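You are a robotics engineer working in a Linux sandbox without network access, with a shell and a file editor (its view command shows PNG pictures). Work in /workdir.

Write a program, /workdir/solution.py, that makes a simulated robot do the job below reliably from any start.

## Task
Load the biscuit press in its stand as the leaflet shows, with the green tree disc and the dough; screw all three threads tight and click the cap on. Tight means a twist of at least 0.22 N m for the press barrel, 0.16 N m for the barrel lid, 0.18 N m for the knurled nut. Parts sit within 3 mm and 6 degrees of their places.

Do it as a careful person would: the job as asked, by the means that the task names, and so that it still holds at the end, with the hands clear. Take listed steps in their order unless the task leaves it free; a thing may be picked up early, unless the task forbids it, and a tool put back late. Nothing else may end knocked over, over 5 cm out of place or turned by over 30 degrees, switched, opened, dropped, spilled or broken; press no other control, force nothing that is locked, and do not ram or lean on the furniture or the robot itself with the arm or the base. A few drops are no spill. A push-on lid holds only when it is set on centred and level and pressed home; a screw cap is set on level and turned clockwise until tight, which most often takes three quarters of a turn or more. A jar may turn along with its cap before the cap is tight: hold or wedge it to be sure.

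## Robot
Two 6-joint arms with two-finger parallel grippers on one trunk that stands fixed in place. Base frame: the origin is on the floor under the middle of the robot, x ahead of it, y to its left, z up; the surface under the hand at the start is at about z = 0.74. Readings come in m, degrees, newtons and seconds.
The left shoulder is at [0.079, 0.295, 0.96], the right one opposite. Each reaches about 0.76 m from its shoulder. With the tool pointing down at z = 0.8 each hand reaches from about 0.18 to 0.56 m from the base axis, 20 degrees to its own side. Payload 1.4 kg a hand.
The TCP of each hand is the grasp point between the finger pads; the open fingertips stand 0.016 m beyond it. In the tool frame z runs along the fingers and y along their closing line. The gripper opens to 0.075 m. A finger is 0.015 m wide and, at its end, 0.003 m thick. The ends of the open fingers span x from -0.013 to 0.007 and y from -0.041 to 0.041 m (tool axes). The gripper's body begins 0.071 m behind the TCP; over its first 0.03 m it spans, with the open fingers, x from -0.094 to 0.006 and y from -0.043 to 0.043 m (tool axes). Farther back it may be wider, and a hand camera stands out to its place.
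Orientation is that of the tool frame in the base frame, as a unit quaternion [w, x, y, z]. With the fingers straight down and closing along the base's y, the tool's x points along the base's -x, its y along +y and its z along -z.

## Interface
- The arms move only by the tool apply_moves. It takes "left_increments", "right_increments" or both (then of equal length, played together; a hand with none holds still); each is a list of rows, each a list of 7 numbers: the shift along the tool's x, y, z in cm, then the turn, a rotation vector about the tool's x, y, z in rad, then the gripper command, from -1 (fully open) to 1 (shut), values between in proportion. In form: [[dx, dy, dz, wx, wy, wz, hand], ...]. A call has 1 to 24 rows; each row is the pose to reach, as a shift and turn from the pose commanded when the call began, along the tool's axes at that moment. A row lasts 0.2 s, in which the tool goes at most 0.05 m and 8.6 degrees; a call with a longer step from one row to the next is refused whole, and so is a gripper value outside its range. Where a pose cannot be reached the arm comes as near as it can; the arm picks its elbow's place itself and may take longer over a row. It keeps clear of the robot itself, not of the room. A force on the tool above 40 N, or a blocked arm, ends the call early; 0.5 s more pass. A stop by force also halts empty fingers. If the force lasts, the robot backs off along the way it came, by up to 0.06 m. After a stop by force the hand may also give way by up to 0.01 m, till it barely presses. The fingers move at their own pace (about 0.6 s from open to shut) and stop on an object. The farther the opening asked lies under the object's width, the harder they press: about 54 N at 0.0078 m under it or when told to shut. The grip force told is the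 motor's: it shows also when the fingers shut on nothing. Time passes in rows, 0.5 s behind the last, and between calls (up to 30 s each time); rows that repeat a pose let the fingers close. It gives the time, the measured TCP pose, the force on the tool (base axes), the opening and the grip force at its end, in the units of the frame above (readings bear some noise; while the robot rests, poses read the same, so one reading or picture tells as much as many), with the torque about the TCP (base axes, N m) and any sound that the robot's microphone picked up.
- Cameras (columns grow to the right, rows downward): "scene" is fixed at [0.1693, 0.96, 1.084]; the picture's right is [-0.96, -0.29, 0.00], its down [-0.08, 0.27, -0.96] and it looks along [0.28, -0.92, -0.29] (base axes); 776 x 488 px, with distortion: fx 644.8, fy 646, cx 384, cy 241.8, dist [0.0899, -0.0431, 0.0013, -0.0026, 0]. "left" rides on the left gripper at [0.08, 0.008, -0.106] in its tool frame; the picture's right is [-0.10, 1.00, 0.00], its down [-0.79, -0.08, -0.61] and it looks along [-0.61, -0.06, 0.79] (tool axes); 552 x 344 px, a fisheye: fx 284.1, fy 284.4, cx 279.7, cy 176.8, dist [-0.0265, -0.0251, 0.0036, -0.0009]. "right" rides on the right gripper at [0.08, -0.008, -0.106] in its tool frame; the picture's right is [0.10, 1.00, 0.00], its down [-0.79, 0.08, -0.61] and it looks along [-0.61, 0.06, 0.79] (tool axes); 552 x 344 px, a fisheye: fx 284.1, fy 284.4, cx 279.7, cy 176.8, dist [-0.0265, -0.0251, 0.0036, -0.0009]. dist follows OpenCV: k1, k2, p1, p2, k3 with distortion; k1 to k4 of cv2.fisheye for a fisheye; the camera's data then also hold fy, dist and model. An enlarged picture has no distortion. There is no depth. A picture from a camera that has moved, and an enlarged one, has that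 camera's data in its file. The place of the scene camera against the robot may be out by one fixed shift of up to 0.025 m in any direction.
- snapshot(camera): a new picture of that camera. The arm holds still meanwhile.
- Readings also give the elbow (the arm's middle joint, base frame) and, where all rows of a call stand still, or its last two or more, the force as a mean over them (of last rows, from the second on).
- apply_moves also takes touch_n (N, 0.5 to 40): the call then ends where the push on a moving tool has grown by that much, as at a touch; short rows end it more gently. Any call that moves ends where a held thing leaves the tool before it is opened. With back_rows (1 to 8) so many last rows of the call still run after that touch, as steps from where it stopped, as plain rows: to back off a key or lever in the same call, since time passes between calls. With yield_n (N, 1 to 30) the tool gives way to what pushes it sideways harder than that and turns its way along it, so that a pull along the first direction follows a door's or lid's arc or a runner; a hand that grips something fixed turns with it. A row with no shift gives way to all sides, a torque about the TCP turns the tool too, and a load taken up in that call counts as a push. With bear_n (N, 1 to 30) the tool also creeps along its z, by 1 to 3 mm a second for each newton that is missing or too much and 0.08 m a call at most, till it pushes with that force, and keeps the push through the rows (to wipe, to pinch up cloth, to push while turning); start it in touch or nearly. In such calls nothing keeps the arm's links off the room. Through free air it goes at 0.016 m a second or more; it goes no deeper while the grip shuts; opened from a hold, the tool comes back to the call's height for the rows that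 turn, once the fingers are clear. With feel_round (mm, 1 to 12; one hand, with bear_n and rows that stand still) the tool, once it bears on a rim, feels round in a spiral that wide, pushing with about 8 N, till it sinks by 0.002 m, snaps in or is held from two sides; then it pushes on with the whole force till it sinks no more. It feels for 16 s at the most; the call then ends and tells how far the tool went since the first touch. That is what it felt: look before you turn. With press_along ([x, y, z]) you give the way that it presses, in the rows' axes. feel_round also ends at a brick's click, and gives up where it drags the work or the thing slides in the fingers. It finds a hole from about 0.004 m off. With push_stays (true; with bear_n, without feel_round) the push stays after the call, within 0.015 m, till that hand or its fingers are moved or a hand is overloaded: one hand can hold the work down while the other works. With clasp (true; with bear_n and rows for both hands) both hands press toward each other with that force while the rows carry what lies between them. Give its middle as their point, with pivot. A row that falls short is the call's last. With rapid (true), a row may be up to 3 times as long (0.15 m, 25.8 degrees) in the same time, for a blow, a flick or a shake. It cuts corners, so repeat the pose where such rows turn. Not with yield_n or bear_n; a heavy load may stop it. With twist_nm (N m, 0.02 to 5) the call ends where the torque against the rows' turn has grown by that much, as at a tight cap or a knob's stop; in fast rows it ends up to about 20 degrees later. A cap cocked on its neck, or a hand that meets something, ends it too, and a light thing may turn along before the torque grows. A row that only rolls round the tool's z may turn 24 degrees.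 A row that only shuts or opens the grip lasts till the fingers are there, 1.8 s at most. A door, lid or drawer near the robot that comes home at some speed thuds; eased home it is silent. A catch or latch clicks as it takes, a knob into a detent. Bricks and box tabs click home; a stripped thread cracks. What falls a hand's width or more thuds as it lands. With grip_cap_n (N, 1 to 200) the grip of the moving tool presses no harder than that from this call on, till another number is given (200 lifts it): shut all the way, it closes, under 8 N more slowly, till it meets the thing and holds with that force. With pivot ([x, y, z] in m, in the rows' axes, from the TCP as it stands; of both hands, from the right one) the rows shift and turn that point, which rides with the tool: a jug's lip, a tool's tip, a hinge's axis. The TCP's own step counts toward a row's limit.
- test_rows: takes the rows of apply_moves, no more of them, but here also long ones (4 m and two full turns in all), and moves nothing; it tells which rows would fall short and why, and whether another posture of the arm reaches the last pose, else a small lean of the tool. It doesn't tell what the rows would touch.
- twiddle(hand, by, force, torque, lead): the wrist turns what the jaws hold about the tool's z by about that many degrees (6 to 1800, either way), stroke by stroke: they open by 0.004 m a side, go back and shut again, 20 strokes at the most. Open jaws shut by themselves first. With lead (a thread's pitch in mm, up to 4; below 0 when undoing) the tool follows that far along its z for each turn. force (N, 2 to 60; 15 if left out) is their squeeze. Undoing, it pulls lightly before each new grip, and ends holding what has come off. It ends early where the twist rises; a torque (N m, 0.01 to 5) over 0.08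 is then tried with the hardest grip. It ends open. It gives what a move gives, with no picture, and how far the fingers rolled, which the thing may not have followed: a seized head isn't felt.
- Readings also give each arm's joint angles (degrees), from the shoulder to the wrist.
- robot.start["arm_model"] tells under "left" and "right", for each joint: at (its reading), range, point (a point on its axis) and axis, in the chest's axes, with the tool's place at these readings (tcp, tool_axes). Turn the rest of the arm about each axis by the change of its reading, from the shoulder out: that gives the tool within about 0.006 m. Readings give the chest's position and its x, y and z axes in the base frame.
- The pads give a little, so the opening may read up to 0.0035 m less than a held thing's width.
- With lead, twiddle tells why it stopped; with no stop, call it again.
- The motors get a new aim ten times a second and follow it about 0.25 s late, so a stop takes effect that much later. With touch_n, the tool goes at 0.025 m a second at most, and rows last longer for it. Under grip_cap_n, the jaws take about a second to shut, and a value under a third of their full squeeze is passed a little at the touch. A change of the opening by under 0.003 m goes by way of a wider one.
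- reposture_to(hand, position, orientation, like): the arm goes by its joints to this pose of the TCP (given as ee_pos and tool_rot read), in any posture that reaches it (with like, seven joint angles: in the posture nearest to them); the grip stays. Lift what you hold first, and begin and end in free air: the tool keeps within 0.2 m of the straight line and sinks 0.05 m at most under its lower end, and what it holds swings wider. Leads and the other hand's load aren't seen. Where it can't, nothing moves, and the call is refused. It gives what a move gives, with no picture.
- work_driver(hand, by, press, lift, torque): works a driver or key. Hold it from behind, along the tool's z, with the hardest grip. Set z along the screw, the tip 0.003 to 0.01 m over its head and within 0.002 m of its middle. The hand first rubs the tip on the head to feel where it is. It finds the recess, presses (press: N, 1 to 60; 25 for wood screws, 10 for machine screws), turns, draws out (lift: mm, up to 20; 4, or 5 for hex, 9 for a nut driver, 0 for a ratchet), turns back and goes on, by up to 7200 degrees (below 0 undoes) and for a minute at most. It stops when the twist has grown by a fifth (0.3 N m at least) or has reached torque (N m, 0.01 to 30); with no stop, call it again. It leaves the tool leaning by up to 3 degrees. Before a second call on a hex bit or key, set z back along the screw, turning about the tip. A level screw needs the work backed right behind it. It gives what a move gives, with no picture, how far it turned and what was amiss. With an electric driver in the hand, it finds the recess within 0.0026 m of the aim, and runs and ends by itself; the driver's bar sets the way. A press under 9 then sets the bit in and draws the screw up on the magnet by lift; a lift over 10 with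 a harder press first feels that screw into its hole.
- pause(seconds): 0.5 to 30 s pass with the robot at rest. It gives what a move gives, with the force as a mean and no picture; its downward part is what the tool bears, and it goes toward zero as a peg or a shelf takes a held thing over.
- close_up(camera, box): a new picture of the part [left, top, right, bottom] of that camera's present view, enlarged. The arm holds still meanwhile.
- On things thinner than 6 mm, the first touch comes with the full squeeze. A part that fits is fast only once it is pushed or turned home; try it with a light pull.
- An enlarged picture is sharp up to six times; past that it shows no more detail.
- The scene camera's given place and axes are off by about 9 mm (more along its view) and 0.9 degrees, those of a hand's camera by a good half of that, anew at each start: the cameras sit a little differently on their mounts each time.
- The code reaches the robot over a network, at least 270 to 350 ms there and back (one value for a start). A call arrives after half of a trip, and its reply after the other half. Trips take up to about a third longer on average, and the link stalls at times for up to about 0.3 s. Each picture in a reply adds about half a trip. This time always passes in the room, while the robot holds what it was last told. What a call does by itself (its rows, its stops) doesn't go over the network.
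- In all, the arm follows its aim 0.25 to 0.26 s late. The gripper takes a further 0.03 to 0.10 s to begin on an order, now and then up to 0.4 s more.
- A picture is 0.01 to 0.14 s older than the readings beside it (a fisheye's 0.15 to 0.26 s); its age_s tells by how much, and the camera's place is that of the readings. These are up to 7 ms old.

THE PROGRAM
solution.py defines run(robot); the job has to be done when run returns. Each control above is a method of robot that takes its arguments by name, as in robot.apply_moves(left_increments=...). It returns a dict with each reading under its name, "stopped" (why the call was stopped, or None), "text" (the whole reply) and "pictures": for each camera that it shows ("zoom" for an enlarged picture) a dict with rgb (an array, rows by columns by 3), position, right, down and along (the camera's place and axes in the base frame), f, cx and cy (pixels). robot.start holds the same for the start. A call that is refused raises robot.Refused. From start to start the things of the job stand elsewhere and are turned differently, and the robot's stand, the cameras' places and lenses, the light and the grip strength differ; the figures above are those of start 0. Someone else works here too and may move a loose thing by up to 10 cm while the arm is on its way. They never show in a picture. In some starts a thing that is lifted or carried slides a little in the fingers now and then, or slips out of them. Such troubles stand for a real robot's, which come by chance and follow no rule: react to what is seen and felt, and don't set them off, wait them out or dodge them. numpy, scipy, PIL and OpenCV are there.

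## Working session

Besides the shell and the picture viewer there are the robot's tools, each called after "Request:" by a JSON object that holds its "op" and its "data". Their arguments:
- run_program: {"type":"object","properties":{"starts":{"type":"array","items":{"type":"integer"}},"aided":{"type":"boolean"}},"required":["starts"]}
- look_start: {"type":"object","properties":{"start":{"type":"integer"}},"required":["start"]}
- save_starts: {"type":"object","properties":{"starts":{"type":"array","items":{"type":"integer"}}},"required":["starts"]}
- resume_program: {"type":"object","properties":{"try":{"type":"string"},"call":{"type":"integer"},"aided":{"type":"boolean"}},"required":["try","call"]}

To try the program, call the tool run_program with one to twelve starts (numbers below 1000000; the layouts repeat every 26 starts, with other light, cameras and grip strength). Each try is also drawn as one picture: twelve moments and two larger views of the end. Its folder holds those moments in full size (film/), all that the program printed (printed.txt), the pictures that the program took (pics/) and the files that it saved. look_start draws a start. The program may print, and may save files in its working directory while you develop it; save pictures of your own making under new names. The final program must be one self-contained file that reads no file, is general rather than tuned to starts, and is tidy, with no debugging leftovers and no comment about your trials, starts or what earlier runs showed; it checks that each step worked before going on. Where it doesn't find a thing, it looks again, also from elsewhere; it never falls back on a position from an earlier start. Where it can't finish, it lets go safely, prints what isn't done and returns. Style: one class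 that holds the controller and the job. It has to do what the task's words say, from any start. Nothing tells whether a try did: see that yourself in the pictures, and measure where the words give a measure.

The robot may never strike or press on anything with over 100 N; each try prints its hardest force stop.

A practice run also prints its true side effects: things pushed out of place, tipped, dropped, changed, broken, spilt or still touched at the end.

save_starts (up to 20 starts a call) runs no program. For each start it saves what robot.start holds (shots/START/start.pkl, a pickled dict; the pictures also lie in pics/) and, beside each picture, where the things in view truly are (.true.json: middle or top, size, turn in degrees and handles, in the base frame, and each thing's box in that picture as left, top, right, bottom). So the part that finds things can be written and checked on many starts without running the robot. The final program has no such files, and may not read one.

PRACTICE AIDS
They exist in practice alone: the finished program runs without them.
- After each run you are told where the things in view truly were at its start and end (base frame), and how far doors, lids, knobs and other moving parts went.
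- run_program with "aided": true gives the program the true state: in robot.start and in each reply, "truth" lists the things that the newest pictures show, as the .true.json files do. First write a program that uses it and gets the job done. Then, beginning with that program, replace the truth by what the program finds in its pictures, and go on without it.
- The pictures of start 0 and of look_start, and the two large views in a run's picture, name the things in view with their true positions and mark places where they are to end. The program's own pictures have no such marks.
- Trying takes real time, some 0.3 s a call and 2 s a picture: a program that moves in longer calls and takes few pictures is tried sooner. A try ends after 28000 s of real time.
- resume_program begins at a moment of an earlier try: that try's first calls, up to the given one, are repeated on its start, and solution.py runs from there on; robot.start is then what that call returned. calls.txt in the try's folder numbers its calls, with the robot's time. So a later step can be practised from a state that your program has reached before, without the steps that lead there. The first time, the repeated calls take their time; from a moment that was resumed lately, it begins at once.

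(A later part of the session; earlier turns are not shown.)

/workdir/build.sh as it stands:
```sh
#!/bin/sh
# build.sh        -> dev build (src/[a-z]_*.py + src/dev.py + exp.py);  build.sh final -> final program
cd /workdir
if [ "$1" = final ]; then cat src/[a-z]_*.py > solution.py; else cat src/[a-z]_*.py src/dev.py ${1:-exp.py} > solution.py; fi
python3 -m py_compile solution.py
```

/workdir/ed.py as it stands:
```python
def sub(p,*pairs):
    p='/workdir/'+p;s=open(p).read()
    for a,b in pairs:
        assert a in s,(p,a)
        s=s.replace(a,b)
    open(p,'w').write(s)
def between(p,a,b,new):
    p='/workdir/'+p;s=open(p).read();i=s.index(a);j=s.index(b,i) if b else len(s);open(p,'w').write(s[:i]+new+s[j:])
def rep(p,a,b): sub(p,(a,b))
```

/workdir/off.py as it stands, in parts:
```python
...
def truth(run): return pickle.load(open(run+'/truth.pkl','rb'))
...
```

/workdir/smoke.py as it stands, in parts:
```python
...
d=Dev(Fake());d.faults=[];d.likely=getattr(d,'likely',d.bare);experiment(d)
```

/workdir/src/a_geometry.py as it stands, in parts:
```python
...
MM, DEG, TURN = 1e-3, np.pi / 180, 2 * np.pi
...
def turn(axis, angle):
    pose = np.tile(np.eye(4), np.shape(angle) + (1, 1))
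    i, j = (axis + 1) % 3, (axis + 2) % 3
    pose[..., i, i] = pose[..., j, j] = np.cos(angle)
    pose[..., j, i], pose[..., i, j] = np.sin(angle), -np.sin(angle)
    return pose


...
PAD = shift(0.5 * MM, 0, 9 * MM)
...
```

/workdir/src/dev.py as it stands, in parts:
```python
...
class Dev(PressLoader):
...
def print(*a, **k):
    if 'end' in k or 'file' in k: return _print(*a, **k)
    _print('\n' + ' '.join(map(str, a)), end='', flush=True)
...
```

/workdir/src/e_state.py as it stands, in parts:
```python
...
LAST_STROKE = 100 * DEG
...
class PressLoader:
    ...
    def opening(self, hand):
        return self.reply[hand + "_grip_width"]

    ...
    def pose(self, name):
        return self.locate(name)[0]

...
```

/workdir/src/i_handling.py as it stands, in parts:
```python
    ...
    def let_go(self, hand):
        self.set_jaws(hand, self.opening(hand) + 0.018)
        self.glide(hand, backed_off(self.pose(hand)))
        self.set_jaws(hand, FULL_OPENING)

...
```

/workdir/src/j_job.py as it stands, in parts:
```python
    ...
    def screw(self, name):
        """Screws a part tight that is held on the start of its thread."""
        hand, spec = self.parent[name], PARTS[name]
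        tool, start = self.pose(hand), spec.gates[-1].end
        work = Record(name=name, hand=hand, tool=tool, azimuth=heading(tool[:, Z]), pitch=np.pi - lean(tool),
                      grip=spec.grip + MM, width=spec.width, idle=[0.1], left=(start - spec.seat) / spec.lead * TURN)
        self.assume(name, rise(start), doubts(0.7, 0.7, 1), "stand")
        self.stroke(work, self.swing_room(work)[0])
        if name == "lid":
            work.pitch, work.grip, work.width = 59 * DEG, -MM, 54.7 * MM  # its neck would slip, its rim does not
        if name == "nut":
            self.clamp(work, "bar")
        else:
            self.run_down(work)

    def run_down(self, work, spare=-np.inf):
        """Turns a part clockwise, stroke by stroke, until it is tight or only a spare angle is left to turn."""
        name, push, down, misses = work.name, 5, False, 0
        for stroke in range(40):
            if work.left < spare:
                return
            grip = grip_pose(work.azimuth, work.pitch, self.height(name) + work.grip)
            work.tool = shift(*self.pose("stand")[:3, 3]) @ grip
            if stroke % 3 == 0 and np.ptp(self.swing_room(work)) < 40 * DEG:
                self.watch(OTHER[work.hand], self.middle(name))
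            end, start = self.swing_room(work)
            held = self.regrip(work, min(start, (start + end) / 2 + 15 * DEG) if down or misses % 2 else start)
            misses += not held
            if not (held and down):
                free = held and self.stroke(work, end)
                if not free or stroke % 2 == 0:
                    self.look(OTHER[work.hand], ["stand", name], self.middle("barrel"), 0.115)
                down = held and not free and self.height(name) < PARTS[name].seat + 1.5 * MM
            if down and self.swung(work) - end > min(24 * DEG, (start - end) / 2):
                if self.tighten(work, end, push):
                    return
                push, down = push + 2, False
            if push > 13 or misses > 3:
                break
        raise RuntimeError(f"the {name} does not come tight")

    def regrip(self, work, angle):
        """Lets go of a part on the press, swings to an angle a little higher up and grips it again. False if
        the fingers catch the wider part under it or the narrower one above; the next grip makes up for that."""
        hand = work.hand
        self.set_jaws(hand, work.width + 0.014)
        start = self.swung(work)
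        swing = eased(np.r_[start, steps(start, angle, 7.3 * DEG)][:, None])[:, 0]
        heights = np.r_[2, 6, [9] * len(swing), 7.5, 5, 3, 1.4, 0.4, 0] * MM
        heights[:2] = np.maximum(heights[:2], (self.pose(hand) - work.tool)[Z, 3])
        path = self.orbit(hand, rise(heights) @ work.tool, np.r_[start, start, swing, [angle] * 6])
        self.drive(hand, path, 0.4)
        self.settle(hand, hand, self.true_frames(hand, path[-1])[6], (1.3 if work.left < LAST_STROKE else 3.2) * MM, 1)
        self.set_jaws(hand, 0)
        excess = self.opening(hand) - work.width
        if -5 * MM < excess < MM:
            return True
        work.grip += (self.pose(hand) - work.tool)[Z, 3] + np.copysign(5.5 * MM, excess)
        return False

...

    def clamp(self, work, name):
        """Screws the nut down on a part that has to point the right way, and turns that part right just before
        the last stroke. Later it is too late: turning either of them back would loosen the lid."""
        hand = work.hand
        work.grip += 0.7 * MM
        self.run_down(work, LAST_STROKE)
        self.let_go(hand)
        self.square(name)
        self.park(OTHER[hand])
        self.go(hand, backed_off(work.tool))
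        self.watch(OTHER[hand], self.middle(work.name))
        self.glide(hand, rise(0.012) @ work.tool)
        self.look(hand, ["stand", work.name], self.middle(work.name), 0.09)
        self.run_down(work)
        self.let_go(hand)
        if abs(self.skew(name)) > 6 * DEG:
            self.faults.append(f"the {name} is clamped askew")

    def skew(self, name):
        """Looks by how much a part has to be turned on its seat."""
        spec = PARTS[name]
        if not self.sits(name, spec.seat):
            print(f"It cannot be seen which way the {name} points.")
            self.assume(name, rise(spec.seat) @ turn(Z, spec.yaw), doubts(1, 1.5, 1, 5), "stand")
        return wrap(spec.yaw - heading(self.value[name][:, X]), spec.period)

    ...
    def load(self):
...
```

```bash
cd /workdir; cp -r src old/src_058; cat > p.py <<'EOF'
from ed import rep
f='src/j_job.py'
rep(f,'''        if name == "nut":
            self.clamp(work, "bar")
        else:
            self.run_down(work)

    def run_down(self, work, spare=-np.inf):
        """Turns a part clockwise, stroke by stroke, until it is tight or only a spare angle is left to turn."""
        name, push, down, misses = work.name, 5, False, 0
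        for stroke in range(40):
            if work.left < spare:
                return
''','''        if name == "nut":
            work.grip += 0.7 * MM  # clear of the bar
        self.run_down(work)
        if name == "nut":
            self.let_go(hand)
            if abs(self.skew("bar")) > 6 * DEG:
                self.faults.append("the bar is clamped askew")

    def run_down(self, work):
        """Turns a part clockwise, stroke by stroke, until it is tight."""
        name, push, down, misses, squared = work.name, 5, False, 0, False
        for stroke in range(40):
            if name == "nut" and work.left < LAST_STROKE and not squared:
                self.square_under(work, "bar")
                squared = True
''')
rep(f,'''            misses += not held
''','''            misses, squared = misses + (not held), squared and held
''')
rep(f,'''(self.pose(hand) - work.tool)[Z, 3] + np.copysign(5.5 * MM, excess)''','''(self.pose(hand) - work.tool)[Z, 3] + (5.5 if excess > 0 else -3) * MM''')
rep(f,'''    def clamp(self, work, name):
        """Screws the nut down on a part that has to point the right way, and turns that part right just before
        the last stroke. Later it is too late: turning either of them back would loosen the lid."""
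        hand = work.hand
        work.grip += 0.7 * MM
        self.run_down(work, LAST_STROKE)
        self.let_go(hand)
''','''    def square_under(self, work, name):
        """Leaves the nut before its last stroke, turns the part under it the right way and comes back. Later it
        is too late: turning either of them back would loosen the lid."""
        hand = work.hand
        self.let_go(hand)
''')
rep(f,'''        self.run_down(work)
        self.let_go(hand)
        if abs(self.skew(name)) > 6 * DEG:
            self.faults.append(f"the {name} is clamped askew")
''','')
EOF
python3 p.py; sed -n 103,150p src/j_job.py; cat src/i_handling.py; grep -n "LAST_STROKE\|NUT_DRAG" src/*.py
```

```text
    def swung(self, work):
        return wrap(heading(self.pose(work.hand)[:, Y]) - heading(work.tool[:, Y]))

    def twist(self, hand):
        """The torque that resists a clockwise turn round the press."""
        lever = (self.pose(hand) - self.pose("stand"))[:3, 3]
        return self.reply[hand + "_ft_torque"][Z] + np.cross(lever, self.reply[hand + "_force"])[Z]

    def swing_room(self, work):
        """The least and the greatest angle by which the tool can swing round the press."""
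        hand, angles = work.hand, np.arange(-100, 101, 5) * DEG
        joints = self.orbit(hand, work.tool, angles)
        gaps = self.gaps(hand, joints, work.width + 0.014, self.obstacles(hand, self.mounted()[1:], 0.02)).min(-1)
        shut = angles[(joint_room(joints) < 3 * DEG) | (gaps < 0.012) | (np.abs(np.cos(joints[:, 4])) > 0.72)]
        free = (angles > shut[shut < 0].max(initial=-np.pi)) & (angles < shut[shut > 0].min(initial=np.pi))
        free &= joints[:, 2] > min(STRETCHED, joints[free, 2].max() - 14 * DEG)
        return angles[free].min(), angles[free].max()

    def screw(self, name):
        """Screws a part tight that is held on the start of its thread."""
        hand, spec = self.parent[name], PARTS[name]
        tool, start = self.pose(hand), spec.gates[-1].end
        work = Record(name=name, hand=hand, tool=tool, azimuth=heading(tool[:, Z]), pitch=np.pi - lean(tool),
                      grip=spec.grip + MM, width=spec.width, idle=[0.1], left=(start - spec.seat) / spec.lead * TURN)
        self.assume(name, rise(start), doubts(0.7, 0.7, 1), "stand")
        self.stroke(work, self.swing_room(work)[0])
        if name == "lid":
            work.pitch, work.grip, work.width = 59 * DEG, -MM, 54.7 * MM  # its neck would slip, its rim does not
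        if name == "nut":
            work.grip += 0.7 * MM  # clear of the bar
        self.run_down(work)
        if name == "nut":
            self.let_go(hand)
            if abs(self.skew("bar")) > 6 * DEG:
                self.faults.append("the bar is clamped askew")

    def run_down(self, work):
        """Turns a part clockwise, stroke by stroke, until it is tight."""
        name, push, down, misses, squared = work.name, 5, False, 0, False
        for stroke in range(40):
            if name == "nut" and work.left < LAST_STROKE and not squared:
                self.square_under(work, "bar")
                squared = True
            grip = grip_pose(work.azimuth, work.pitch, self.height(name) + work.grip)
            work.tool = shift(*self.pose("stand")[:3, 3]) @ grip
            if stroke % 3 == 0 and np.ptp(self.swing_room(work)) < 40 * DEG:
                self.watch(OTHER[work.hand], self.middle(name))
    # ------------------------------------------------------------------- choosing and taking grips

    @staticmethod
    def grips(name, final):
        """Tool poses in a part's frame, by symmetry and kind of grip, and what each kind costs. Final
        grips can put the part in its place; the others only move or turn it on the table."""
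        spec = PARTS[name]
        width, heights, pitches, shallows = spec.width, [spec.grip], spec.pitches, [0]
        sides = np.radians([0, -13, 13, -26, 26] if name == "bar" else [0])
        if not final:
            pitches = np.radians([35, 45, 25, 51, 54, 15, 56, 57.5, 58.5, 0, -15, -30, -45, 68, 80, 90, -60, -75])
            shallows = [0, 4 * MM, 8 * MM]
            if name in TURNING_GRIPS:
                width, *heights = np.array(TURNING_GRIPS[name]) * MM
        rank, height, side, shallow = grid(range(len(pitches)), heights, sides, shallows)
        kinds = grip_pose(side, pitches[rank], np.abs(height)) @ rise(-shallow)
        symmetries, over = turn(Z, np.arange(0, 6.2, spec.period)), rise(HEIGHT[name]) @ turn(X, np.pi)
        kinds[height < 0] = over @ kinds[height < 0]
        if name == "dough":
            symmetries = np.r_[symmetries, symmetries @ over]
        opening = min(width + 0.022, FULL_OPENING)
        balls, solids = hand_balls(opening), [(np.eye(4), solid) for solid in SOLIDS[name]]
        fits = clearance(carried(kinds, balls), balls[:, 3], solids)[:, 1:].min(1) > MM
        fits &= (shallow < 6 * MM) | (np.abs(pitches[rank]) < 59 * DEG)
        costs = 0.3 * np.minimum(rank, 10) + np.abs(side) + 700 * shallow
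        # A hard squeeze would crush the dough, and shoot a part out that is held by the very tips.
        squeezes = np.where((shallow > 0) | (name == "dough"), 4, 200)
        return Record(poses=symmetries[:, None] @ kinds[fits], costs=costs[fits], squeezes=squeezes[fits].tolist(),
                      width=width, opening=opening)

    def rate(self, hand, opening, solids, stages):
        """How cramped each grip is over some stages; infinite where out of reach or in touch."""
        cost = np.where(carried(stages[0], hand_balls(opening)[::5])[..., Z].min(-1) > TABLE, 0, np.inf)
        for tools in stages:
            live = np.isfinite(cost)
            joints = self.joints_for(hand, tools[live])
            room = joint_room(joints)
            added = np.where(room > DEG, np.clip(1 - room / (20 * DEG), 0, 1) ** 2, np.inf)
            gaps = self.gaps(hand, joints[room > DEG], opening, solids)
            added[room > DEG] += np.where(gaps > 0, 2 * np.clip(1 - gaps / 0.025, 0, 1) ** 2, np.inf).sum(-1)
            added += 8 * np.clip((50 * DEG - joints[:, 2]) / (30 * DEG), 0, 1) ** 2
            added += sum(2 * (np.abs(tools[live] - tool).max((1, 2), initial=0) < 0.1) for tool in self.missed)
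            cost[live] += added + 0.1 * ((joints - JOINT_ZEROS)[:, 4:] ** 2).sum(1)
        return cost

    def rate_grips(self, name, pose, grips, lift=0.04):
        """What it costs to take or leave a part at a pose, by hand, symmetry and kind of grip."""
        tools, solids = pose @ grips.poses, self.solids([name])
        return np.array([self.rate(hand, grips.opening, solids, [tools, backed_off(tools), rise(lift) @ tools])
                         for hand in HANDS])

    def choose(self, source, grips, take, put, target=None):
        """The best hand and grips to move a part, from the costs of taking and of leaving it."""
        cost = take.min(1) + put.min(1) + grips.costs
        side, kind = np.unravel_index(cost.argmin(), cost.shape)
        take, put = (grips.poses[costs[side, :, kind].argmin(), kind] for costs in (take, put))
        elbow = self.joints_for(HANDS[side], source @ take)[2] if cost.min() < np.inf else 0
        return Record(cost=cost.min(), hand=HANDS[side], grips=grips, take=take, put=put, target=target, elbow=elbow,
                      squeeze=grips.squeezes[kind])

    def plan(self, name, source):
        """A plan to bring a part from a pose to its place."""
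        spec, grips = PARTS[name], self.grips(name, True)
        place = self.pose("stand") @ turn(Z, spec.yaw) @ rise(spec.gates[-1].end + 2 * MM)
        put = self.rate_grips(name, place, grips, spec.gates[0].mouth - spec.gates[-1].end + 0.012)
        return self.choose(source, grips, self.rate_grips(name, source, grips), put)

    def free_places(self, name, radius):
        """Level poses for a part on bare table, with nothing else within a radius, in no order."""
        points = CELLS[inner_cells(self.bare, RADIUS[name] + 0.02)]
        nearest = np.minimum(*(norm((points - shoulder(hand))[:, :2], axis=1) for hand in HANDS))
        room = clearance(points[:, None], 0, self.solids([name]))[:, 1:].min(1)
        points = self.random.permutation(points[(nearest > 0.25) & (nearest < 0.55) & (room > radius)])
        return shift(*points.T) @ turn(Z, self.random.uniform(0, TURN, len(points)))

    def plan_stopover(self, name):
        """A plan to set a part down where it can be gripped anew: for its place or, if it has to be turned
        further, for one more stopover."""
        source, grips, spots = self.pose(name), self.grips(name, False), self.free_places(name, 0.08)
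        ways = [(np.eye(4),) * 2]
        if lean(source) > 40 * DEG and name in HALFWAY:
            ways += [(source,) * 2, tipped(np.radians(HALFWAY[name]))]
        places, rests = np.concatenate([[spots[k::3][:36] @ grounded(name, pose) for pose in way]
                                        for k, way in enumerate(ways)], 1)
        puts = np.array([self.rate_grips(name, rise(2 * MM) @ place, grips) for place in places])
        onward, stops = np.array([self.plan(name, rest).cost for rest in rests]), puts.min(2)
        onward = np.minimum(onward, ((stops[:, None] + stops + grips.costs).min((2, 3)) + onward).min(1) + 5)
        take = self.rate_grips(name, source, grips)
        plans = [self.choose(source, grips, take, put + cost, place) for put, cost, place in zip(puts, onward, places)]
        return min(plans, key=lambda plan: plan.cost)

    def plan_drag(self, name):
        """A plan to slide a low part over the table, to where there is room and reach to grip it."""
        pose, solids, best = self.pose(name), self.solids([name]), Record(cost=np.inf, elbow=0)
        height, behind = np.array(DRAG_POINTS[name]) * MM
        tools = shift(*apply(pose, [0, 0, height])) @ touch_poses(range(-30, 61, 10), (-90, 0, 90))
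        starts = {hand: self.rate(hand, 0, solids, [tools, backed_off(tools)]) for hand in HANDS}
        rim, grips = apply(pose, MESHES[name].edges[::7, 0]), self.grips(name, False)
        room = min(5 * MM, clearance(rim, 0, solids)[1:].min() - MM)
        for length, direction in product((0.04, 0.07), np.arange(0, 360, 20) * DEG):
            ways = shift(*np.outer([np.cos(direction), np.sin(direction), 0], [length / 2, length]))
            if (clearance(rim + ways[:, None, :3, 3], 0, solids)[:, 1:].min() < room
                    or norm((CELLS[self.bare] - (ways[1] @ pose)[:3, 3])[:, :2], axis=1).min() > 0.015):
                continue
            onward = min(self.rate(hand, grips.opening, solids, [ways[1] @ pose @ grips.poses[:, ::3]]).min()
                         for hand in HANDS)
            for hand in HANDS:
                k = np.argsort(starts[hand])[:30]
                half, whole = ways[:, None] @ tools[k]
                cost = 3 * onward + starts[hand][k] + self.rate(hand, 0, solids, [half, whole, backed_off(whole)])
                # A part that is touched behind its middle tips over unless it is drawn straight back.
                cost += behind / MM * (1 + np.cos(direction - heading(tools[k, :, Z])))
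                if cost.min() < best.cost:
                    tool = shift(*ways[1, :3, 3] * -behind / length) @ tools[k[cost.argmin()]]
                    best = Record(cost=cost.min(), hand=hand, touch=inv(pose) @ tool, way=ways[1],
                                  elbow=self.joints_for(hand, tool)[2])
        return best

    def plan_unjam(self):
        """A plan to slide the disc, which stands aslant in the ring, up onto the rim where it can be gripped.
        Until its high edge is over the rim, a touch near the low edge levers that up."""
        pose, solids = self.pose("disc"), self.solids(["disc", "ring", "stand"])
        uphill = -pose[:3, Z] * [1, 1, 0] / np.sin(lean(pose))
        way, ahead = apply(self.pose("ring"), [0, 0, HEIGHT["ring"]]) + 0.022 * uphill - pose[:3, 3], 4 * MM
        if way @ uphill > 0.015:
            way, ahead = 0.01 * uphill, -0.013
        point = apply(pose, [0, 0, 6 * MM]) + ahead * (uphill + [0, 0, np.tan(lean(pose))])
        tools = shift(*point) @ touch_poses((20, 30, 40), [0]) @ shift(-FINGER_FRONT * MM, 0, 0)
        costs = {hand: self.rate(hand, 0, solids, [tools, backed_off(tools)]) - lean(tools) for hand in HANDS}
        hand = min(HANDS, key=lambda side: costs[side].min())
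        return Record(hand=hand, touch=inv(pose) @ tools[costs[hand].argmin()], way=shift(*way))

    def drag(self, name, plan):
        """Slides a part with the shut fingertips. It has to be looked for afterwards."""
        hand = plan.hand
        self.park(OTHER[hand])
        self.set_jaws(hand, 0)
        self.go(hand, backed_off(self.pose(name) @ plan.touch))
        if self.confirm(hand, name):
            tool = self.pose(name) @ plan.touch
            self.glide(hand, rise(0.022) @ tool)
            self.settle(hand, hand, rise(0.016) @ tool, 2 * MM)
            self.glide(hand, rise(-6 * MM) @ tool, 3 * MM)
            self.drive(hand, self.joints_for(hand, rise(np.array([-5, -3, -1]) * MM) @ tool), push=[1, 2, 3])
            self.glide(hand, plan.way @ tool, 5 * MM, push=3)
            self.glide(hand, rise(0.025) @ self.pose(hand))
            self.value[name] = plan.way @ self.pose(name)
            self.forget(name)
        self.let_go(hand)

    def grip(self, name, plan, squeeze):
        hand, width = plan.hand, plan.grips.width
        self.park(OTHER[hand])
        self.go(hand, backed_off(self.pose(name) @ plan.take))
        for _ in range(2):
            if not self.confirm(hand, name):
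                raise RuntimeError(f"the {name} is not where it was")
            self.set_jaws(hand, plan.grips.opening)
            self.glide(hand, backed_off(self.pose(name) @ plan.take, 0.3))
            if self.look(hand, [name]):
                break
            self.glide(hand, backed_off(self.pose(name) @ plan.take))
        self.glide(hand, backed_off(self.pose(name) @ plan.take, 0.2))
        self.settle(hand, hand, self.pose(name) @ plan.take, 1.6 * MM, 0.9)
        for _ in range(3) if name == "disc" else ():
            # The disc's lower half has to stay free, so the fingertips' height matters.
            if not self.look(hand, [name]) or self.off(hand, self.pose(name) @ plan.take, 3) < 1.8 * MM:
                break
            self.settle(hand, hand, self.pose(name) @ plan.take, 1.7 * MM, 3)
        self.set_jaws(hand, 0, squeeze)
        if abs(self.opening(hand) - width + MM) > 5 * MM:
            self.missed.append(self.pose(name) @ plan.take)
            self.forget(name)
            raise RuntimeError(f"the fingers missed the {name}")

    def pick(self, name, plan):
        hand = plan.hand
        self.grip(name, plan, plan.squeeze)
        miss = as_step(inv(self.pose(hand) @ PAD) @ self.pose(name) @ plan.take @ PAD) * [1, 0, 1, 0, 1, 0]
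        self.assume(name, PAD @ as_pose(miss) @ inv(plan.put @ PAD), doubts(0.7, 1, 1, 1), hand)
        self.lift(name, 0.04)

    def on_press(self, name):
        return norm((self.pose(name) - self.pose("stand"))[:2, 3]) < 0.03

    def lift(self, name, least):
        """Raises a held part by at least so much, and clear of the press if it is on it."""
        way = max(least, (PARTS[name].gates[0].mouth + 0.025 - self.height(name)) * self.on_press(name))
        self.glide(self.parent[name], rise(way) @ self.pose(self.parent[name]), 8 * MM)

    def check_hold(self, name):
        """Sees how a part sits in the fingers by now."""
        for doubt in (SLIDE, 3 * SLIDE):
            self.loosen(name, doubt)
            if self.look(self.parent[name], [name]):
                return

    def let_go(self, hand):
        self.set_jaws(hand, self.opening(hand) + 0.018)
        self.glide(hand, backed_off(self.pose(hand)))
        self.set_jaws(hand, FULL_OPENING)

    def set_down(self, name, place):
        hand = self.parent[name]
        self.go(hand, rise(0.04) @ place @ inv(self.value[name]))
        self.check_hold(name)
        self.glide(hand, rise(0.012) @ place @ inv(self.value[name]), trust=0.8)
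        self.glide(hand, rise(-1.5 * MM) @ place @ inv(self.value[name]), 3 * MM)
        self.assume(name, place, doubts(4, 0.3, 0.1, 10))
        if lean(place) > 10 * DEG:
            self.forget(name)
        self.let_go(hand)

    def put_aside(self, hand):
        """Sets what a hand holds down on a free place nearby: upright if it can, else as it is held."""
        for name in self.held(hand):
            spots = np.r_[self.free_places(name, 0.08)[:300], self.free_places(name, RADIUS[name] + 0.01)[:1500]]
            places = np.r_[spots, spots @ grounded(name, self.pose(name))]
            tools, solids = places @ inv(self.value[name]), self.obstacles(hand)
            stages = [rise(3 * MM) @ tools, backed_off(tools), rise(0.04) @ tools]
            cost = self.rate(hand, self.opening(hand) + 0.018, solids, stages) + np.repeat([0, 20], len(spots))
            cost += 3 * norm((places - self.pose(name))[:, :3, 3], axis=1)
            cost -= 60 * np.minimum(clearance(places[:, None, :3, 3], 0, solids)[:, 1:].min(1), 0.08)
            self.set_down(name, places[cost.argmin()])

    def fetch(self, name):
        """Takes a part up with a grip that can put it in its place."""
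        for _ in range(10):
            self.search()
            hand = HANDS[int(self.middle(name)[Y] < 0)]
            self.park(OTHER[hand])
            if self.view(hand, self.middle(name), 0.3, 50, ignore=[name]):
                self.confirm(hand, name, surprise=11)
                self.scan(hand)
                self.search()
            plan = self.plan(name, self.pose(name))
            if plan.elbow < STRETCHED:
                plan = min(plan, self.plan_stopover(name), key=lambda option: option.cost)
            if plan.elbow < STRETCHED and name in DRAG_POINTS and lean(self.pose(name)) < 40 * DEG:
                slide = self.plan_drag(name)
                if slide.elbow > plan.elbow + 5 * DEG:
                    self.drag(name, slide)
                    continue
            if plan.cost == np.inf:
                # What cannot be gripped may be a mere likeness.
                self.likely &= ~cells_near(self.middle(name), 0.05)
                self.forget(name)
                break
            self.pick(name, plan)
            if plan.target is None:
                return
            self.set_down(name, plan.target)
        raise RuntimeError(f"no grip on the {name} can bring it to its place")

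src/e_state.py:52:LAST_STROKE = 100 * DEG
src/e_state.py:53:NUT_DRAG = 1.3 * DEG  # how far the nut takes the bar along as it comes tight
src/j_job.py:144:            if name == "nut" and work.left < LAST_STROKE and not squared:
src/j_job.py:178:        self.settle(hand, hand, self.true_frames(hand, path[-1])[6], (1.3 if work.left < LAST_STROKE else 3.2) * MM, 1)
src/j_job.py:190:        most, pace = (np.inf, 4 * DEG) if work.left < LAST_STROKE else (work.left - 45 * DEG, 7.3 * DEG)
src/j_job.py:243:            angle, pose = self.skew(name) + NUT_DRAG, self.pose(name)
```

```bash
cd /workdir; cat > e9.py <<'EOF'

def experiment(d):
    n = int(os.getcwd().split('start')[-1]) if 'start' in os.getcwd() else 1; skew, under, regrip = d.skew, d.square_under, d.regrip; done = []
    def skewed(_, name):
        a = skew(name); print('XX skew %.1f' % (a / DEG), [d.robot.truth[k]['yaw'] for k in ('stand', 'barrel', 'lid', 'bar', 'nut') if k in d.robot.truth]); return a
    def ran(_, work, name):
        under(work, name)
        if not done and n % 2 == 0: work.grip += -7.5 * MM; print('XX grip wrong'); done.append(1)
    def regripped(_, work, a):
        ok = regrip(work, a)
        if not ok: print('XX regrip missed', work.name, d.opening(work.hand), 'pad %.1f' % ((d.pose(work.hand) @ PAD)[2, 3] * 1e3 - 740))
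        return ok
    Dev.skew, Dev.square_under, Dev.regrip = skewed, ran, regripped; d.load()
EOF
export OMP_NUM_THREADS=1 OPENBLAS_NUM_THREADS=1; ./build.sh; python3 smoke.py 049_start220 nut 4 | tail -2; ./build.sh e9.py; python3 -c "
for l in (24,4,12,21,25): print(l,[n for n in range(500,640) if n%26==l])"
```

```text
>> cap foot [  0.   0. 211.] lean 0.0 yaw 0.0 stand [524.4  45.3] 35.2 TRUE [-121. -199.    0.] -76.0 0 [0.527, 0.047] 35.0
Not done: the bar is clamped askew.24 [518, 544, 570, 596, 622]
4 [524, 550, 576, 602, 628]
12 [506, 532, 558, 584, 610, 636]
21 [515, 541, 567, 593, 619]
25 [519, 545, 571, 597, 623]
```

Request:
{"op": "run_program", "data": {"starts": [388,402,472,406,420,446,428,404,311,441,411,415], "aided": true}}

```text
start 388: the program ran to its end; ended at 2088 s after 892 calls; force stops 0; side effects: none; picture: runs/059_start388/film.png
truly, at the start (base frame, m): filling stand middle [0.634, 0.028, 0.752], turned 34.0 degrees; disc ring middle [0.431, -0.069, 0.749], turned 37.0 degrees; tree disc middle [0.659, 0.283, 0.76], turned -110.0 degrees; chilled dough roll middle [0.531, 0.445, 0.772], turned 172.0 degrees; press plunger middle [0.463, 0.125, 0.807], turned -102.0 degrees; finger bar middle [0.672, -0.389, 0.744], turned -39.0 degrees; press barrel middle [0.392, 0.225, 0.785], turned 14.0 degrees; barrel lid middle [0.376, -0.171, 0.757], turned 10.0 degrees; knurled nut middle [0.452, -0.203, 0.746], turned 63.0 degrees; push cap middle [0.385, -0.29, 0.753], turned 115.0 degrees; dough coaster middle [0.45, 0.375, 0.743], turned -90.0 degrees
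truly, at the end (base frame, m): filling stand middle [0.634, 0.028, 0.752], turned 34.0 degrees; disc ring middle [0.634, 0.028, 0.763], turned 32.0 degrees; chilled dough roll middle [0.632, 0.027, 0.795], turned 138.0 degrees; press plunger middle [0.634, 0.028, 0.895], turned -109.0 degrees; finger bar middle [0.634, 0.029, 0.863], turned -57.0 degrees; press barrel middle [0.634, 0.028, 0.808], turned 144.0 degrees; barrel lid middle [0.634, 0.028, 0.861], turned -137.0 degrees; knurled nut middle [0.634, 0.028, 0.873], turned 72.0 degrees; push cap middle [0.634, 0.028, 0.964], turned 150.0 degrees; dough coaster middle [0.45, 0.375, 0.743], turned -90.0 degrees
calls 892 pics 203 real 2702 in calls 2147

start 402: the program ran to its end; ended at 1908 s after 815 calls; force stops 0; side effects: none; picture: runs/059_start402/film.png
truly, at the start (base frame, m): filling stand middle [0.527, 0.046, 0.752], turned 35.0 degrees; disc ring middle [0.242, 0.108, 0.749], turned -139.0 degrees; tree disc middle [0.338, 0.245, 0.76], turned -38.0 degrees; chilled dough roll middle [0.36, -0.042, 0.772], turned 122.0 degrees; press plunger middle [0.519, -0.13, 0.807], turned 11.0 degrees; finger bar middle [0.754, -0.304, 0.744], turned 64.0 degrees; press barrel middle [0.5, 0.213, 0.785], turned -54.0 degrees; barrel lid middle [0.529, -0.243, 0.757], turned 101.0 degrees; knurled nut middle [0.685, -0.214, 0.746], turned 110.0 degrees; push cap middle [0.406, -0.152, 0.753], turned -76.0 degrees; heart disc middle [0.4, 0.197, 0.76], turned -38.0 degrees; disc rest middle [0.338, 0.245, 0.749], turned -38.0 degrees; star disc middle [0.277, 0.294, 0.76], turned -38.0 degrees; dough coaster middle [0.159, 0.194, 0.743], turned -45.0 degrees; biscuit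 press leaflet middle [0.644, 0.32, 0.873], turned -48.0 degrees
truly, at the end (base frame, m): filling stand middle [0.527, 0.047, 0.752], turned 35.0 degrees; disc ring middle [0.528, 0.047, 0.763], turned 153.0 degrees; chilled dough roll middle [0.529, 0.046, 0.795], turned 114.0 degrees; press plunger middle [0.528, 0.047, 0.895], turned 25.0 degrees; finger bar middle [0.528, 0.046, 0.863], turned -56.0 degrees; press barrel middle [0.528, 0.047, 0.808], turned 98.0 degrees; barrel lid middle [0.528, 0.047, 0.861], turned -56.0 degrees; knurled nut middle [0.528, 0.047, 0.873], turned 121.0 degrees; push cap middle [0.528, 0.047, 0.964], turned -52.0 degrees; star disc middle [0.277, 0.294, 0.76], turned -38.0 degrees; disc rest middle [0.338, 0.245, 0.749], turned -38.0 degrees; heart disc middle [0.4, 0.197, 0.76], turned -38.0 degrees; dough coaster middle [0.159, 0.194, 0.743], turned -45.0 degrees; biscuit press leaflet middle [0.644, 0.32, 0.873], turned -48.0 degrees
calls 815 pics 197 real 2617 in calls 1985

start 472: the program ran to its end; ended at 1715 s after 732 calls; force stops 0; side effects: none; picture: runs/059_start472/film.png
truly, at the start (base frame, m): filling stand middle [0.499, 0.074, 0.752], turned 48.0 degrees; disc ring middle [0.251, -0.029, 0.749], turned 4.0 degrees; tree disc middle [0.281, 0.238, 0.76], turned -32.0 degrees; chilled dough roll middle [0.272, 0.086, 0.772], turned -119.0 degrees; press plunger middle [0.473, -0.075, 0.807], turned 147.0 degrees; finger bar middle [0.596, -0.271, 0.744], turned 131.0 degrees; press barrel middle [0.502, 0.24, 0.785], turned -72.0 degrees; barrel lid middle [0.595, -0.111, 0.757], turned -161.0 degrees; knurled nut middle [0.693, -0.012, 0.746], turned -111.0 degrees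; push cap middle [0.755, -0.137, 0.753], turned -9.0 degrees; heart disc middle [0.347, 0.196, 0.76], turned -32.0 degrees; disc rest middle [0.281, 0.238, 0.749], turned -32.0 degrees; star disc middle [0.216, 0.28, 0.76], turned -32.0 degrees; dough coaster middle [0.159, 0.194, 0.743], turned -45.0 degrees
truly, at the end (base frame, m): filling stand middle [0.499, 0.075, 0.752], turned 47.0 degrees; disc ring middle [0.499, 0.075, 0.763], turned -75.0 degrees; tree disc middle [0.498, 0.076, 0.76], turned -109.0 degrees; chilled dough roll middle [0.5, 0.075, 0.795], turned -155.0 degrees; press plunger middle [0.499, 0.075, 0.895], turned 157.0 degrees; finger bar middle [0.499, 0.074, 0.863], turned -43.0 degrees; press barrel middle [0.499, 0.075, 0.808], turned 69.0 degrees; barrel lid middle [0.499, 0.075, 0.861], turned 34.0 degrees; knurled nut middle [0.499, 0.075, 0.873], turned -96.0 degrees; push cap middle [0.499, 0.075, 0.964], turned 26.0 degrees; star disc middle [0.215, 0.28, 0.76], turned -32.0 degrees; disc rest middle [0.281, 0.238, 0.749], turned -32.0 degrees; heart disc middle [0.347, 0.196, 0.76], turned -32.0 degrees; dough coaster middle [0.159, 0.194, 0.743], turned -45.0 degrees
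calls 732 pics 180 real 2478 in calls 1801

start 406: the program ran to its end; ended at 1440 s after 677 calls; force stops 0; side effects: none; picture: runs/059_start406/film.png
truly, at the start (base frame, m): filling stand middle [0.4, 0.029, 0.752], turned 47.0 degrees; disc ring middle [0.277, 0.241, 0.749], turned -178.0 degrees; tree disc middle [0.508, 0.319, 0.76], turned -90.0 degrees; chilled dough roll middle [0.387, 0.514, 0.772], turned -31.0 degrees; press plunger middle [0.596, 0.135, 0.807], turned 140.0 degrees; finger bar middle [0.603, 0.057, 0.744], turned 173.0 degrees; press barrel middle [0.399, 0.221, 0.785], turned -138.0 degrees; barrel lid middle [0.358, -0.134, 0.757], turned 65.0 degrees; knurled nut middle [0.472, -0.269, 0.746], turned 114.0 degrees; push cap middle [0.562, -0.273, 0.753], turned 79.0 degrees; heart disc middle [0.508, 0.241, 0.76], turned -90.0 degrees; dough coaster middle [0.35, 0.425, 0.743], turned -90.0 degrees; disc rest middle [0.508, 0.319, 0.749], turned -90.0 degrees; star disc middle [0.508, 0.397, 0.76], turned -90.0 degrees
truly, at the end (base frame, m): filling stand middle [0.4, 0.03, 0.752], turned 46.0 degrees; disc ring middle [0.4, 0.03, 0.763], turned 164.0 degrees; tree disc middle [0.399, 0.029, 0.76], turned -106.0 degrees; chilled dough roll middle [0.399, 0.028, 0.795], turned -108.0 degrees; press plunger middle [0.4, 0.03, 0.895], turned 119.0 degrees; finger bar middle [0.4, 0.03, 0.863], turned 138.0 degrees; press barrel middle [0.4, 0.03, 0.808], turned 14.0 degrees; barrel lid middle [0.4, 0.03, 0.861], turned -112.0 degrees; knurled nut middle [0.4, 0.03, 0.873], turned 143.0 degrees; push cap middle [0.4, 0.03, 0.964], turned 118.0 degrees; dough coaster middle [0.35, 0.425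, 0.743], turned -90.0 degrees; star disc middle [0.508, 0.397, 0.76], turned -90.0 degrees; disc rest middle [0.508, 0.319, 0.749], turned -90.0 degrees; heart disc middle [0.508, 0.241, 0.76], turned -90.0 degrees
calls 677 pics 167 real 1900 in calls 1591

start 420: the program ran to its end; ended at 1707 s after 735 calls; force stops 0; side effects: none; picture: runs/059_start420/film.png
truly, at the start (base frame, m): filling stand middle [0.499, 0.074, 0.752], turned 48.0 degrees; disc ring middle [0.251, -0.029, 0.749], turned 4.0 degrees; tree disc middle [0.281, 0.238, 0.76], turned -32.0 degrees; chilled dough roll middle [0.272, 0.086, 0.772], turned -119.0 degrees; press plunger middle [0.473, -0.075, 0.807], turned 147.0 degrees; finger bar middle [0.596, -0.271, 0.744], turned 131.0 degrees; press barrel middle [0.502, 0.24, 0.785], turned -72.0 degrees; barrel lid middle [0.595, -0.111, 0.757], turned -161.0 degrees; knurled nut middle [0.693, -0.012, 0.746], turned -111.0 degrees; push cap middle [0.755, -0.137, 0.753], turned -9.0 degrees; heart disc middle [0.347, 0.196, 0.76], turned -32.0 degrees; disc rest middle [0.281, 0.238, 0.749], turned -32.0 degrees; star disc middle [0.216, 0.28, 0.76], turned -32.0 degrees; dough coaster middle [0.159, 0.194, 0.743], turned -45.0 degrees
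truly, at the end (base frame, m): filling stand middle [0.499, 0.074, 0.752], turned 48.0 degrees; disc ring middle [0.499, 0.075, 0.763], turned -74.0 degrees; tree disc middle [0.499, 0.075, 0.76], turned -60.0 degrees; chilled dough roll middle [0.501, 0.075, 0.795], turned -153.0 degrees; press plunger middle [0.499, 0.075, 0.895], turned 156.0 degrees; finger bar middle [0.499, 0.074, 0.863], turned 138.0 degrees; press barrel middle [0.499, 0.075, 0.808], turned 71.0 degrees; barrel lid middle [0.499, 0.075, 0.861], turned 35.0 degrees; knurled nut middle [0.499, 0.075, 0.873], turned -94.0 degrees; push cap middle [0.499, 0.075, 0.964], turned 16.0 degrees; star disc middle [0.215, 0.28, 0.76], turned -32.0 degrees; disc rest middle [0.281, 0.238, 0.749], turned -32.0 degrees; heart disc middle [0.347, 0.196, 0.76], turned -32.0 degrees; dough coaster middle [0.159, 0.194, 0.743], turned -45.0 degrees
calls 735 pics 173 real 2451 in calls 1803

start 446: the program ran to its end; ended at 1755 s after 780 calls; force stops 0; side effects: none; picture: runs/059_start446/film.png
truly, at the start (base frame, m): filling stand middle [0.499, 0.074, 0.752], turned 48.0 degrees; disc ring middle [0.251, -0.029, 0.749], turned 4.0 degrees; tree disc middle [0.281, 0.238, 0.76], turned -32.0 degrees; chilled dough roll middle [0.272, 0.086, 0.772], turned -119.0 degrees; press plunger middle [0.473, -0.075, 0.807], turned 147.0 degrees; finger bar middle [0.596, -0.271, 0.744], turned 131.0 degrees; press barrel middle [0.502, 0.24, 0.785], turned -72.0 degrees; barrel lid middle [0.595, -0.111, 0.757], turned -161.0 degrees; knurled nut middle [0.693, -0.012, 0.746], turned -111.0 degrees; push cap middle [0.755, -0.137, 0.753], turned -9.0 degrees; heart disc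 middle [0.347, 0.196, 0.76], turned -32.0 degrees; disc rest middle [0.281, 0.238, 0.749], turned -32.0 degrees; star disc middle [0.216, 0.28, 0.76], turned -32.0 degrees; dough coaster middle [0.159, 0.194, 0.743], turned -45.0 degrees; biscuit press leaflet middle [0.762, 0.231, 0.873], turned -42.0 degrees
truly, at the end (base frame, m): filling stand middle [0.499, 0.076, 0.752], turned 46.0 degrees; disc ring middle [0.499, 0.076, 0.763], turned -76.0 degrees; chilled dough roll middle [0.499, 0.074, 0.795], turned -155.0 degrees; press plunger middle [0.499, 0.076, 0.895], turned 159.0 degrees; finger bar middle [0.499, 0.076, 0.863], turned -44.0 degrees; press barrel middle [0.499, 0.076, 0.808], turned 70.0 degrees; barrel lid middle [0.499, 0.076, 0.861], turned 40.0 degrees; knurled nut middle [0.499, 0.076, 0.873], turned -103.0 degrees; push cap middle [0.499, 0.076, 0.964], turned 24.0 degrees; star disc middle [0.216, 0.28, 0.76], turned -32.0 degrees; disc rest middle [0.281, 0.238, 0.749], turned -32.0 degrees; heart disc middle [0.347, 0.196, 0.76], turned -32.0 degrees; dough coaster middle [0.159, 0.194, 0.743], turned -45.0 degrees
calls 780 pics 185 real 2558 in calls 1883

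start 428: the program ran to its end; ended at 1726 s after 759 calls; force stops 0; side effects: none; picture: runs/059_start428/film.png
truly, at the start (base frame, m): filling stand middle [0.527, 0.046, 0.752], turned 35.0 degrees; disc ring middle [0.242, 0.108, 0.749], turned -139.0 degrees; tree disc middle [0.338, 0.245, 0.76], turned -38.0 degrees; chilled dough roll middle [0.36, -0.042, 0.772], turned 122.0 degrees; press plunger middle [0.519, -0.13, 0.807], turned 11.0 degrees; finger bar middle [0.754, -0.304, 0.744], turned 64.0 degrees; press barrel middle [0.5, 0.213, 0.785], turned -54.0 degrees; barrel lid middle [0.529, -0.243, 0.757], turned 101.0 degrees; knurled nut middle [0.685, -0.214, 0.746], turned 110.0 degrees; push cap middle [0.406, -0.152, 0.753], turned -76.0 degrees; heart disc middle [0.4, 0.197, 0.76], turned -38.0 degrees; disc rest middle [0.338, 0.245, 0.749], turned -38.0 degrees; star disc middle [0.277, 0.294, 0.76], turned -38.0 degrees; dough coaster middle [0.159, 0.194, 0.743], turned -45.0 degrees; biscuit press leaflet middle [0.644, 0.32, 0.873], turned -48.0 degrees
truly, at the end (base frame, m): filling stand middle [0.527, 0.047, 0.752], turned 35.0 degrees; disc ring middle [0.527, 0.047, 0.763], turned -87.0 degrees; chilled dough roll middle [0.529, 0.047, 0.795], turned 114.0 degrees; press plunger middle [0.528, 0.046, 0.895], turned 23.0 degrees; finger bar middle [0.527, 0.047, 0.863], turned 124.0 degrees; press barrel middle [0.527, 0.047, 0.808], turned 98.0 degrees; barrel lid middle [0.527, 0.047, 0.861], turned -56.0 degrees; knurled nut middle [0.527, 0.047, 0.873], turned 121.0 degrees; push cap middle [0.528, 0.046, 0.964], turned -50.0 degrees; star disc middle [0.277, 0.294, 0.76], turned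 -38.0 degrees; disc rest middle [0.338, 0.245, 0.749], turned -38.0 degrees; heart disc middle [0.4, 0.197, 0.76], turned -38.0 degrees; dough coaster middle [0.159, 0.194, 0.743], turned -45.0 degrees; biscuit press leaflet middle [0.644, 0.32, 0.873], turned -48.0 degrees
calls 759 pics 192 real 2580 in calls 1894

start 404: the program ran to its end; ended at 1529 s after 678 calls; force stops 0; side effects: none; picture: runs/059_start404/film.png
truly, at the start (base frame, m): filling stand middle [0.423, 0.158, 0.752], turned 80.0 degrees; disc ring middle [0.503, 0.326, 0.749], turned 36.0 degrees; tree disc middle [0.72, 0.36, 0.76], turned -93.0 degrees; chilled dough roll middle [0.362, 0.535, 0.772], turned -143.0 degrees; press plunger middle [0.453, -0.046, 0.807], turned -81.0 degrees; finger bar middle [0.486, -0.232, 0.744], turned -175.0 degrees; press barrel middle [0.653, 0.169, 0.785], turned -143.0 degrees; barrel lid middle [0.554, 0.19, 0.757], turned -159.0 degrees; knurled nut middle [0.368, -0.099, 0.746], turned 75.0 degrees; push cap middle [0.546, -0.037, 0.753], turned 178.0 degrees; dough coaster middle [0.45, 0.475, 0.743], turned -90.0 degrees
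truly, at the end (base frame, m): filling stand middle [0.422, 0.159, 0.752], turned 79.0 degrees; disc ring middle [0.422, 0.159, 0.763], turned 17.0 degrees; tree disc middle [0.422, 0.158, 0.76], turned -147.0 degrees; chilled dough roll middle [0.421, 0.158, 0.795], turned 154.0 degrees; press plunger middle [0.423, 0.159, 0.895], turned -62.0 degrees; finger bar middle [0.422, 0.159, 0.863], turned 170.0 degrees; press barrel middle [0.422, 0.159, 0.808], turned 12.0 degrees; barrel lid middle [0.422, 0.159, 0.861], turned 35.0 degrees; knurled nut middle [0.422, 0.159, 0.873], turned 89.0 degrees; push cap middle [0.423, 0.159, 0.964], turned -173.0 degrees; dough coaster middle [0.45, 0.475, 0.743], turned -90.0 degrees
calls 678 pics 169 real 2189 in calls 1773

start 311: the program ran to its end; ended at 1585 s after 705 calls; force stops 0; side effects: none; picture: runs/059_start311/film.png
truly, at the start (base frame, m): filling stand middle [0.543, 0.035, 0.752], turned -133.0 degrees; disc ring middle [0.375, 0.113, 0.749], turned -58.0 degrees; tree disc middle [0.598, 0.315, 0.76], turned -73.0 degrees; chilled dough roll middle [0.386, 0.261, 0.772], turned -76.0 degrees; press plunger middle [0.29, -0.238, 0.807], turned -110.0 degrees; finger bar middle [0.548, -0.229, 0.744], turned 16.0 degrees; press barrel middle [0.3, 0.239, 0.785], turned 60.0 degrees; barrel lid middle [0.332, -0.041, 0.757], turned -116.0 degrees; knurled nut middle [0.507, -0.311, 0.746], turned -149.0 degrees; push cap middle [0.381, -0.125, 0.753], turned 96.0 degrees; dough coaster middle [0.35, 0.425, 0.743], turned -90.0 degrees; heart disc middle [0.621, 0.241, 0.76], turned -73.0 degrees; disc rest middle [0.598, 0.315, 0.749], turned -73.0 degrees; star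 disc middle [0.575, 0.39, 0.76], turned -73.0 degrees; biscuit press leaflet middle [0.786, 0.087, 0.873], turned -93.0 degrees
truly, at the end (base frame, m): filling stand middle [0.543, 0.036, 0.752], turned -134.0 degrees; disc ring middle [0.543, 0.036, 0.763], turned -76.0 degrees; tree disc middle [0.543, 0.036, 0.76], turned -79.0 degrees; chilled dough roll middle [0.543, 0.034, 0.795], turned -102.0 degrees; press plunger middle [0.544, 0.036, 0.895], turned -67.0 degrees; finger bar middle [0.543, 0.036, 0.863], turned -45.0 degrees; press barrel middle [0.543, 0.036, 0.808], turned -112.0 degrees; barrel lid middle [0.543, 0.036, 0.861], turned 85.0 degrees; knurled nut middle [0.543, 0.036, 0.873], turned -163.0 degrees; push cap middle [0.544, 0.036, 0.964], turned 122.0 degrees; dough coaster middle [0.35, 0.425, 0.743], turned -90.0 degrees; star disc middle [0.575, 0.39, 0.76], turned -73.0 degrees; disc rest middle [0.598, 0.315, 0.749], turned -73.0 degrees; heart disc middle [0.621, 0.241, 0.76], turned -73.0 degrees
calls 705 pics 168 real 2224 in calls 1704

start 441: the program ran to its end; ended at 1687 s after 712 calls; force stops 0; side effects: none; picture: runs/059_start441/film.png
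truly, at the start (base frame, m): filling stand middle [0.543, 0.035, 0.752], turned -133.0 degrees; disc ring middle [0.375, 0.113, 0.749], turned -58.0 degrees; tree disc middle [0.598, 0.315, 0.76], turned -73.0 degrees; chilled dough roll middle [0.386, 0.261, 0.772], turned -76.0 degrees; press plunger middle [0.29, -0.238, 0.807], turned -110.0 degrees; finger bar middle [0.548, -0.229, 0.744], turned 16.0 degrees; press barrel middle [0.3, 0.239, 0.785], turned 60.0 degrees; barrel lid middle [0.332, -0.041, 0.757], turned -116.0 degrees; knurled nut middle [0.507, -0.311, 0.746], turned -149.0 degrees; push cap middle [0.381, -0.125, 0.753], turned 96.0 degrees; dough coaster middle [0.35, 0.425, 0.743], turned -90.0 degrees; heart disc middle [0.621, 0.241, 0.76], turned -73.0 degrees; disc rest middle [0.598, 0.315, 0.749], turned -73.0 degrees; star disc middle [0.575, 0.39, 0.76], turned -73.0 degrees
truly, at the end (base frame, m): filling stand middle [0.543, 0.036, 0.752], turned -134.0 degrees; disc ring middle [0.543, 0.036, 0.763], turned -76.0 degrees; tree disc middle [0.542, 0.036, 0.76], turned -81.0 degrees; chilled dough roll middle [0.542, 0.034, 0.795], turned -101.0 degrees; press plunger middle [0.544, 0.036, 0.895], turned -64.0 degrees; finger bar middle [0.543, 0.035, 0.863], turned -43.0 degrees; press barrel middle [0.543, 0.036, 0.808], turned -166.0 degrees; barrel lid middle [0.543, 0.036, 0.861], turned 85.0 degrees; knurled nut middle [0.543, 0.036, 0.873], turned -129.0 degrees; push cap middle [0.544, 0.036, 0.964], turned 122.0 degrees; dough coaster middle [0.35, 0.425, 0.743], turned -90.0 degrees; star disc middle [0.575, 0.39, 0.76], turned -73.0 degrees; disc rest middle [0.598, 0.315, 0.749], turned -73.0 degrees
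calls 712 pics 171 real 2312 in calls 1737

start 411: the program ran to its end; ended at 1616 s after 727 calls; force stops 0; side effects: none; picture: runs/059_start411/film.png
truly, at the start (base frame, m): filling stand middle [0.6, -0.064, 0.752], turned -97.0 degrees; disc ring middle [0.343, 0.071, 0.749], turned 178.0 degrees; tree disc middle [0.501, 0.171, 0.76], turned -94.0 degrees; chilled dough roll middle [0.656, 0.157, 0.772], turned 101.0 degrees; press plunger middle [0.323, -0.109, 0.807], turned 69.0 degrees; finger bar middle [0.518, -0.356, 0.744], turned 7.0 degrees; press barrel middle [0.362, 0.372, 0.785], turned 113.0 degrees; barrel lid middle [0.472, -0.009, 0.757], turned 4.0 degrees; knurled nut middle [0.352, -0.448, 0.746], turned 9.0 degrees; push cap middle [0.626, -0.343, 0.753], turned 124.0 degrees; heart disc middle [0.495, 0.093, 0.76], turned -94.0 degrees; dough coaster middle [0.4, 0.275, 0.743], turned -90.0 degrees; disc rest middle [0.501, 0.171, 0.749], turned -94.0 degrees; star disc middle [0.506, 0.249, 0.76], turned -94.0 degrees
truly, at the end (base frame, m): filling stand middle [0.6, -0.064, 0.752], turned -98.0 degrees; disc ring middle [0.6, -0.064, 0.763], turned 140.0 degrees; tree disc middle [0.598, -0.064, 0.76], turned -126.0 degrees; chilled dough roll middle [0.599, -0.063, 0.795], turned 80.0 degrees; press plunger middle [0.6, -0.065, 0.895], turned 88.0 degrees; finger bar middle [0.6, -0.064, 0.863], turned -7.0 degrees; press barrel middle [0.6, -0.064, 0.808], turned -173.0 degrees; barrel lid middle [0.6, -0.064, 0.861], turned 163.0 degrees; knurled nut middle [0.6, -0.064, 0.873], turned 65.0 degrees; push cap middle [0.6, -0.065, 0.964], turned 145.0 degrees; dough coaster middle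 [0.4, 0.275, 0.743], turned -90.0 degrees; star disc middle [0.506, 0.249, 0.76], turned -94.0 degrees; disc rest middle [0.501, 0.171, 0.749], turned -94.0 degrees; heart disc middle [0.495, 0.093, 0.76], turned -94.0 degrees
calls 727 pics 175 real 2288 in calls 1821

start 415: the program ran to its end; ended at 1574 s after 697 calls; force stops 0; side effects: none; picture: runs/059_start415/film.png
truly, at the start (base frame, m): filling stand middle [0.543, 0.035, 0.752], turned -133.0 degrees; disc ring middle [0.375, 0.113, 0.749], turned -58.0 degrees; tree disc middle [0.598, 0.315, 0.76], turned -73.0 degrees; chilled dough roll middle [0.386, 0.261, 0.772], turned -76.0 degrees; press plunger middle [0.29, -0.238, 0.807], turned -110.0 degrees; finger bar middle [0.548, -0.229, 0.744], turned 16.0 degrees; press barrel middle [0.3, 0.239, 0.785], turned 60.0 degrees; barrel lid middle [0.332, -0.041, 0.757], turned -116.0 degrees; knurled nut middle [0.507, -0.311, 0.746], turned -149.0 degrees; push cap middle [0.381, -0.125, 0.753], turned 96.0 degrees; dough coaster middle [0.35, 0.425, 0.743], turned -90.0 degrees; heart disc middle [0.621, 0.241, 0.76], turned -73.0 degrees; disc rest middle [0.598, 0.315, 0.749], turned -73.0 degrees; star disc middle [0.575, 0.39, 0.76], turned -73.0 degrees
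truly, at the end (base frame, m): filling stand middle [0.543, 0.035, 0.752], turned -133.0 degrees; disc ring middle [0.543, 0.035, 0.763], turned -75.0 degrees; tree disc middle [0.543, 0.035, 0.76], turned -81.0 degrees; chilled dough roll middle [0.544, 0.035, 0.795], turned -93.0 degrees; press plunger middle [0.544, 0.036, 0.895], turned -65.0 degrees; finger bar middle [0.544, 0.035, 0.863], turned 137.0 degrees; press barrel middle [0.543, 0.035, 0.808], turned -165.0 degrees; barrel lid middle [0.543, 0.035, 0.861], turned 87.0 degrees; knurled nut middle [0.543, 0.035, 0.873], turned -157.0 degrees; push cap middle [0.544, 0.036, 0.964], turned 122.0 degrees; dough coaster middle [0.35, 0.425, 0.743], turned -90.0 degrees; star disc middle [0.575, 0.39, 0.76], turned -73.0 degrees; disc rest middle [0.598, 0.315, 0.749], turned -73.0 degrees
calls 697 pics 170 real 2268 in calls 1760
```

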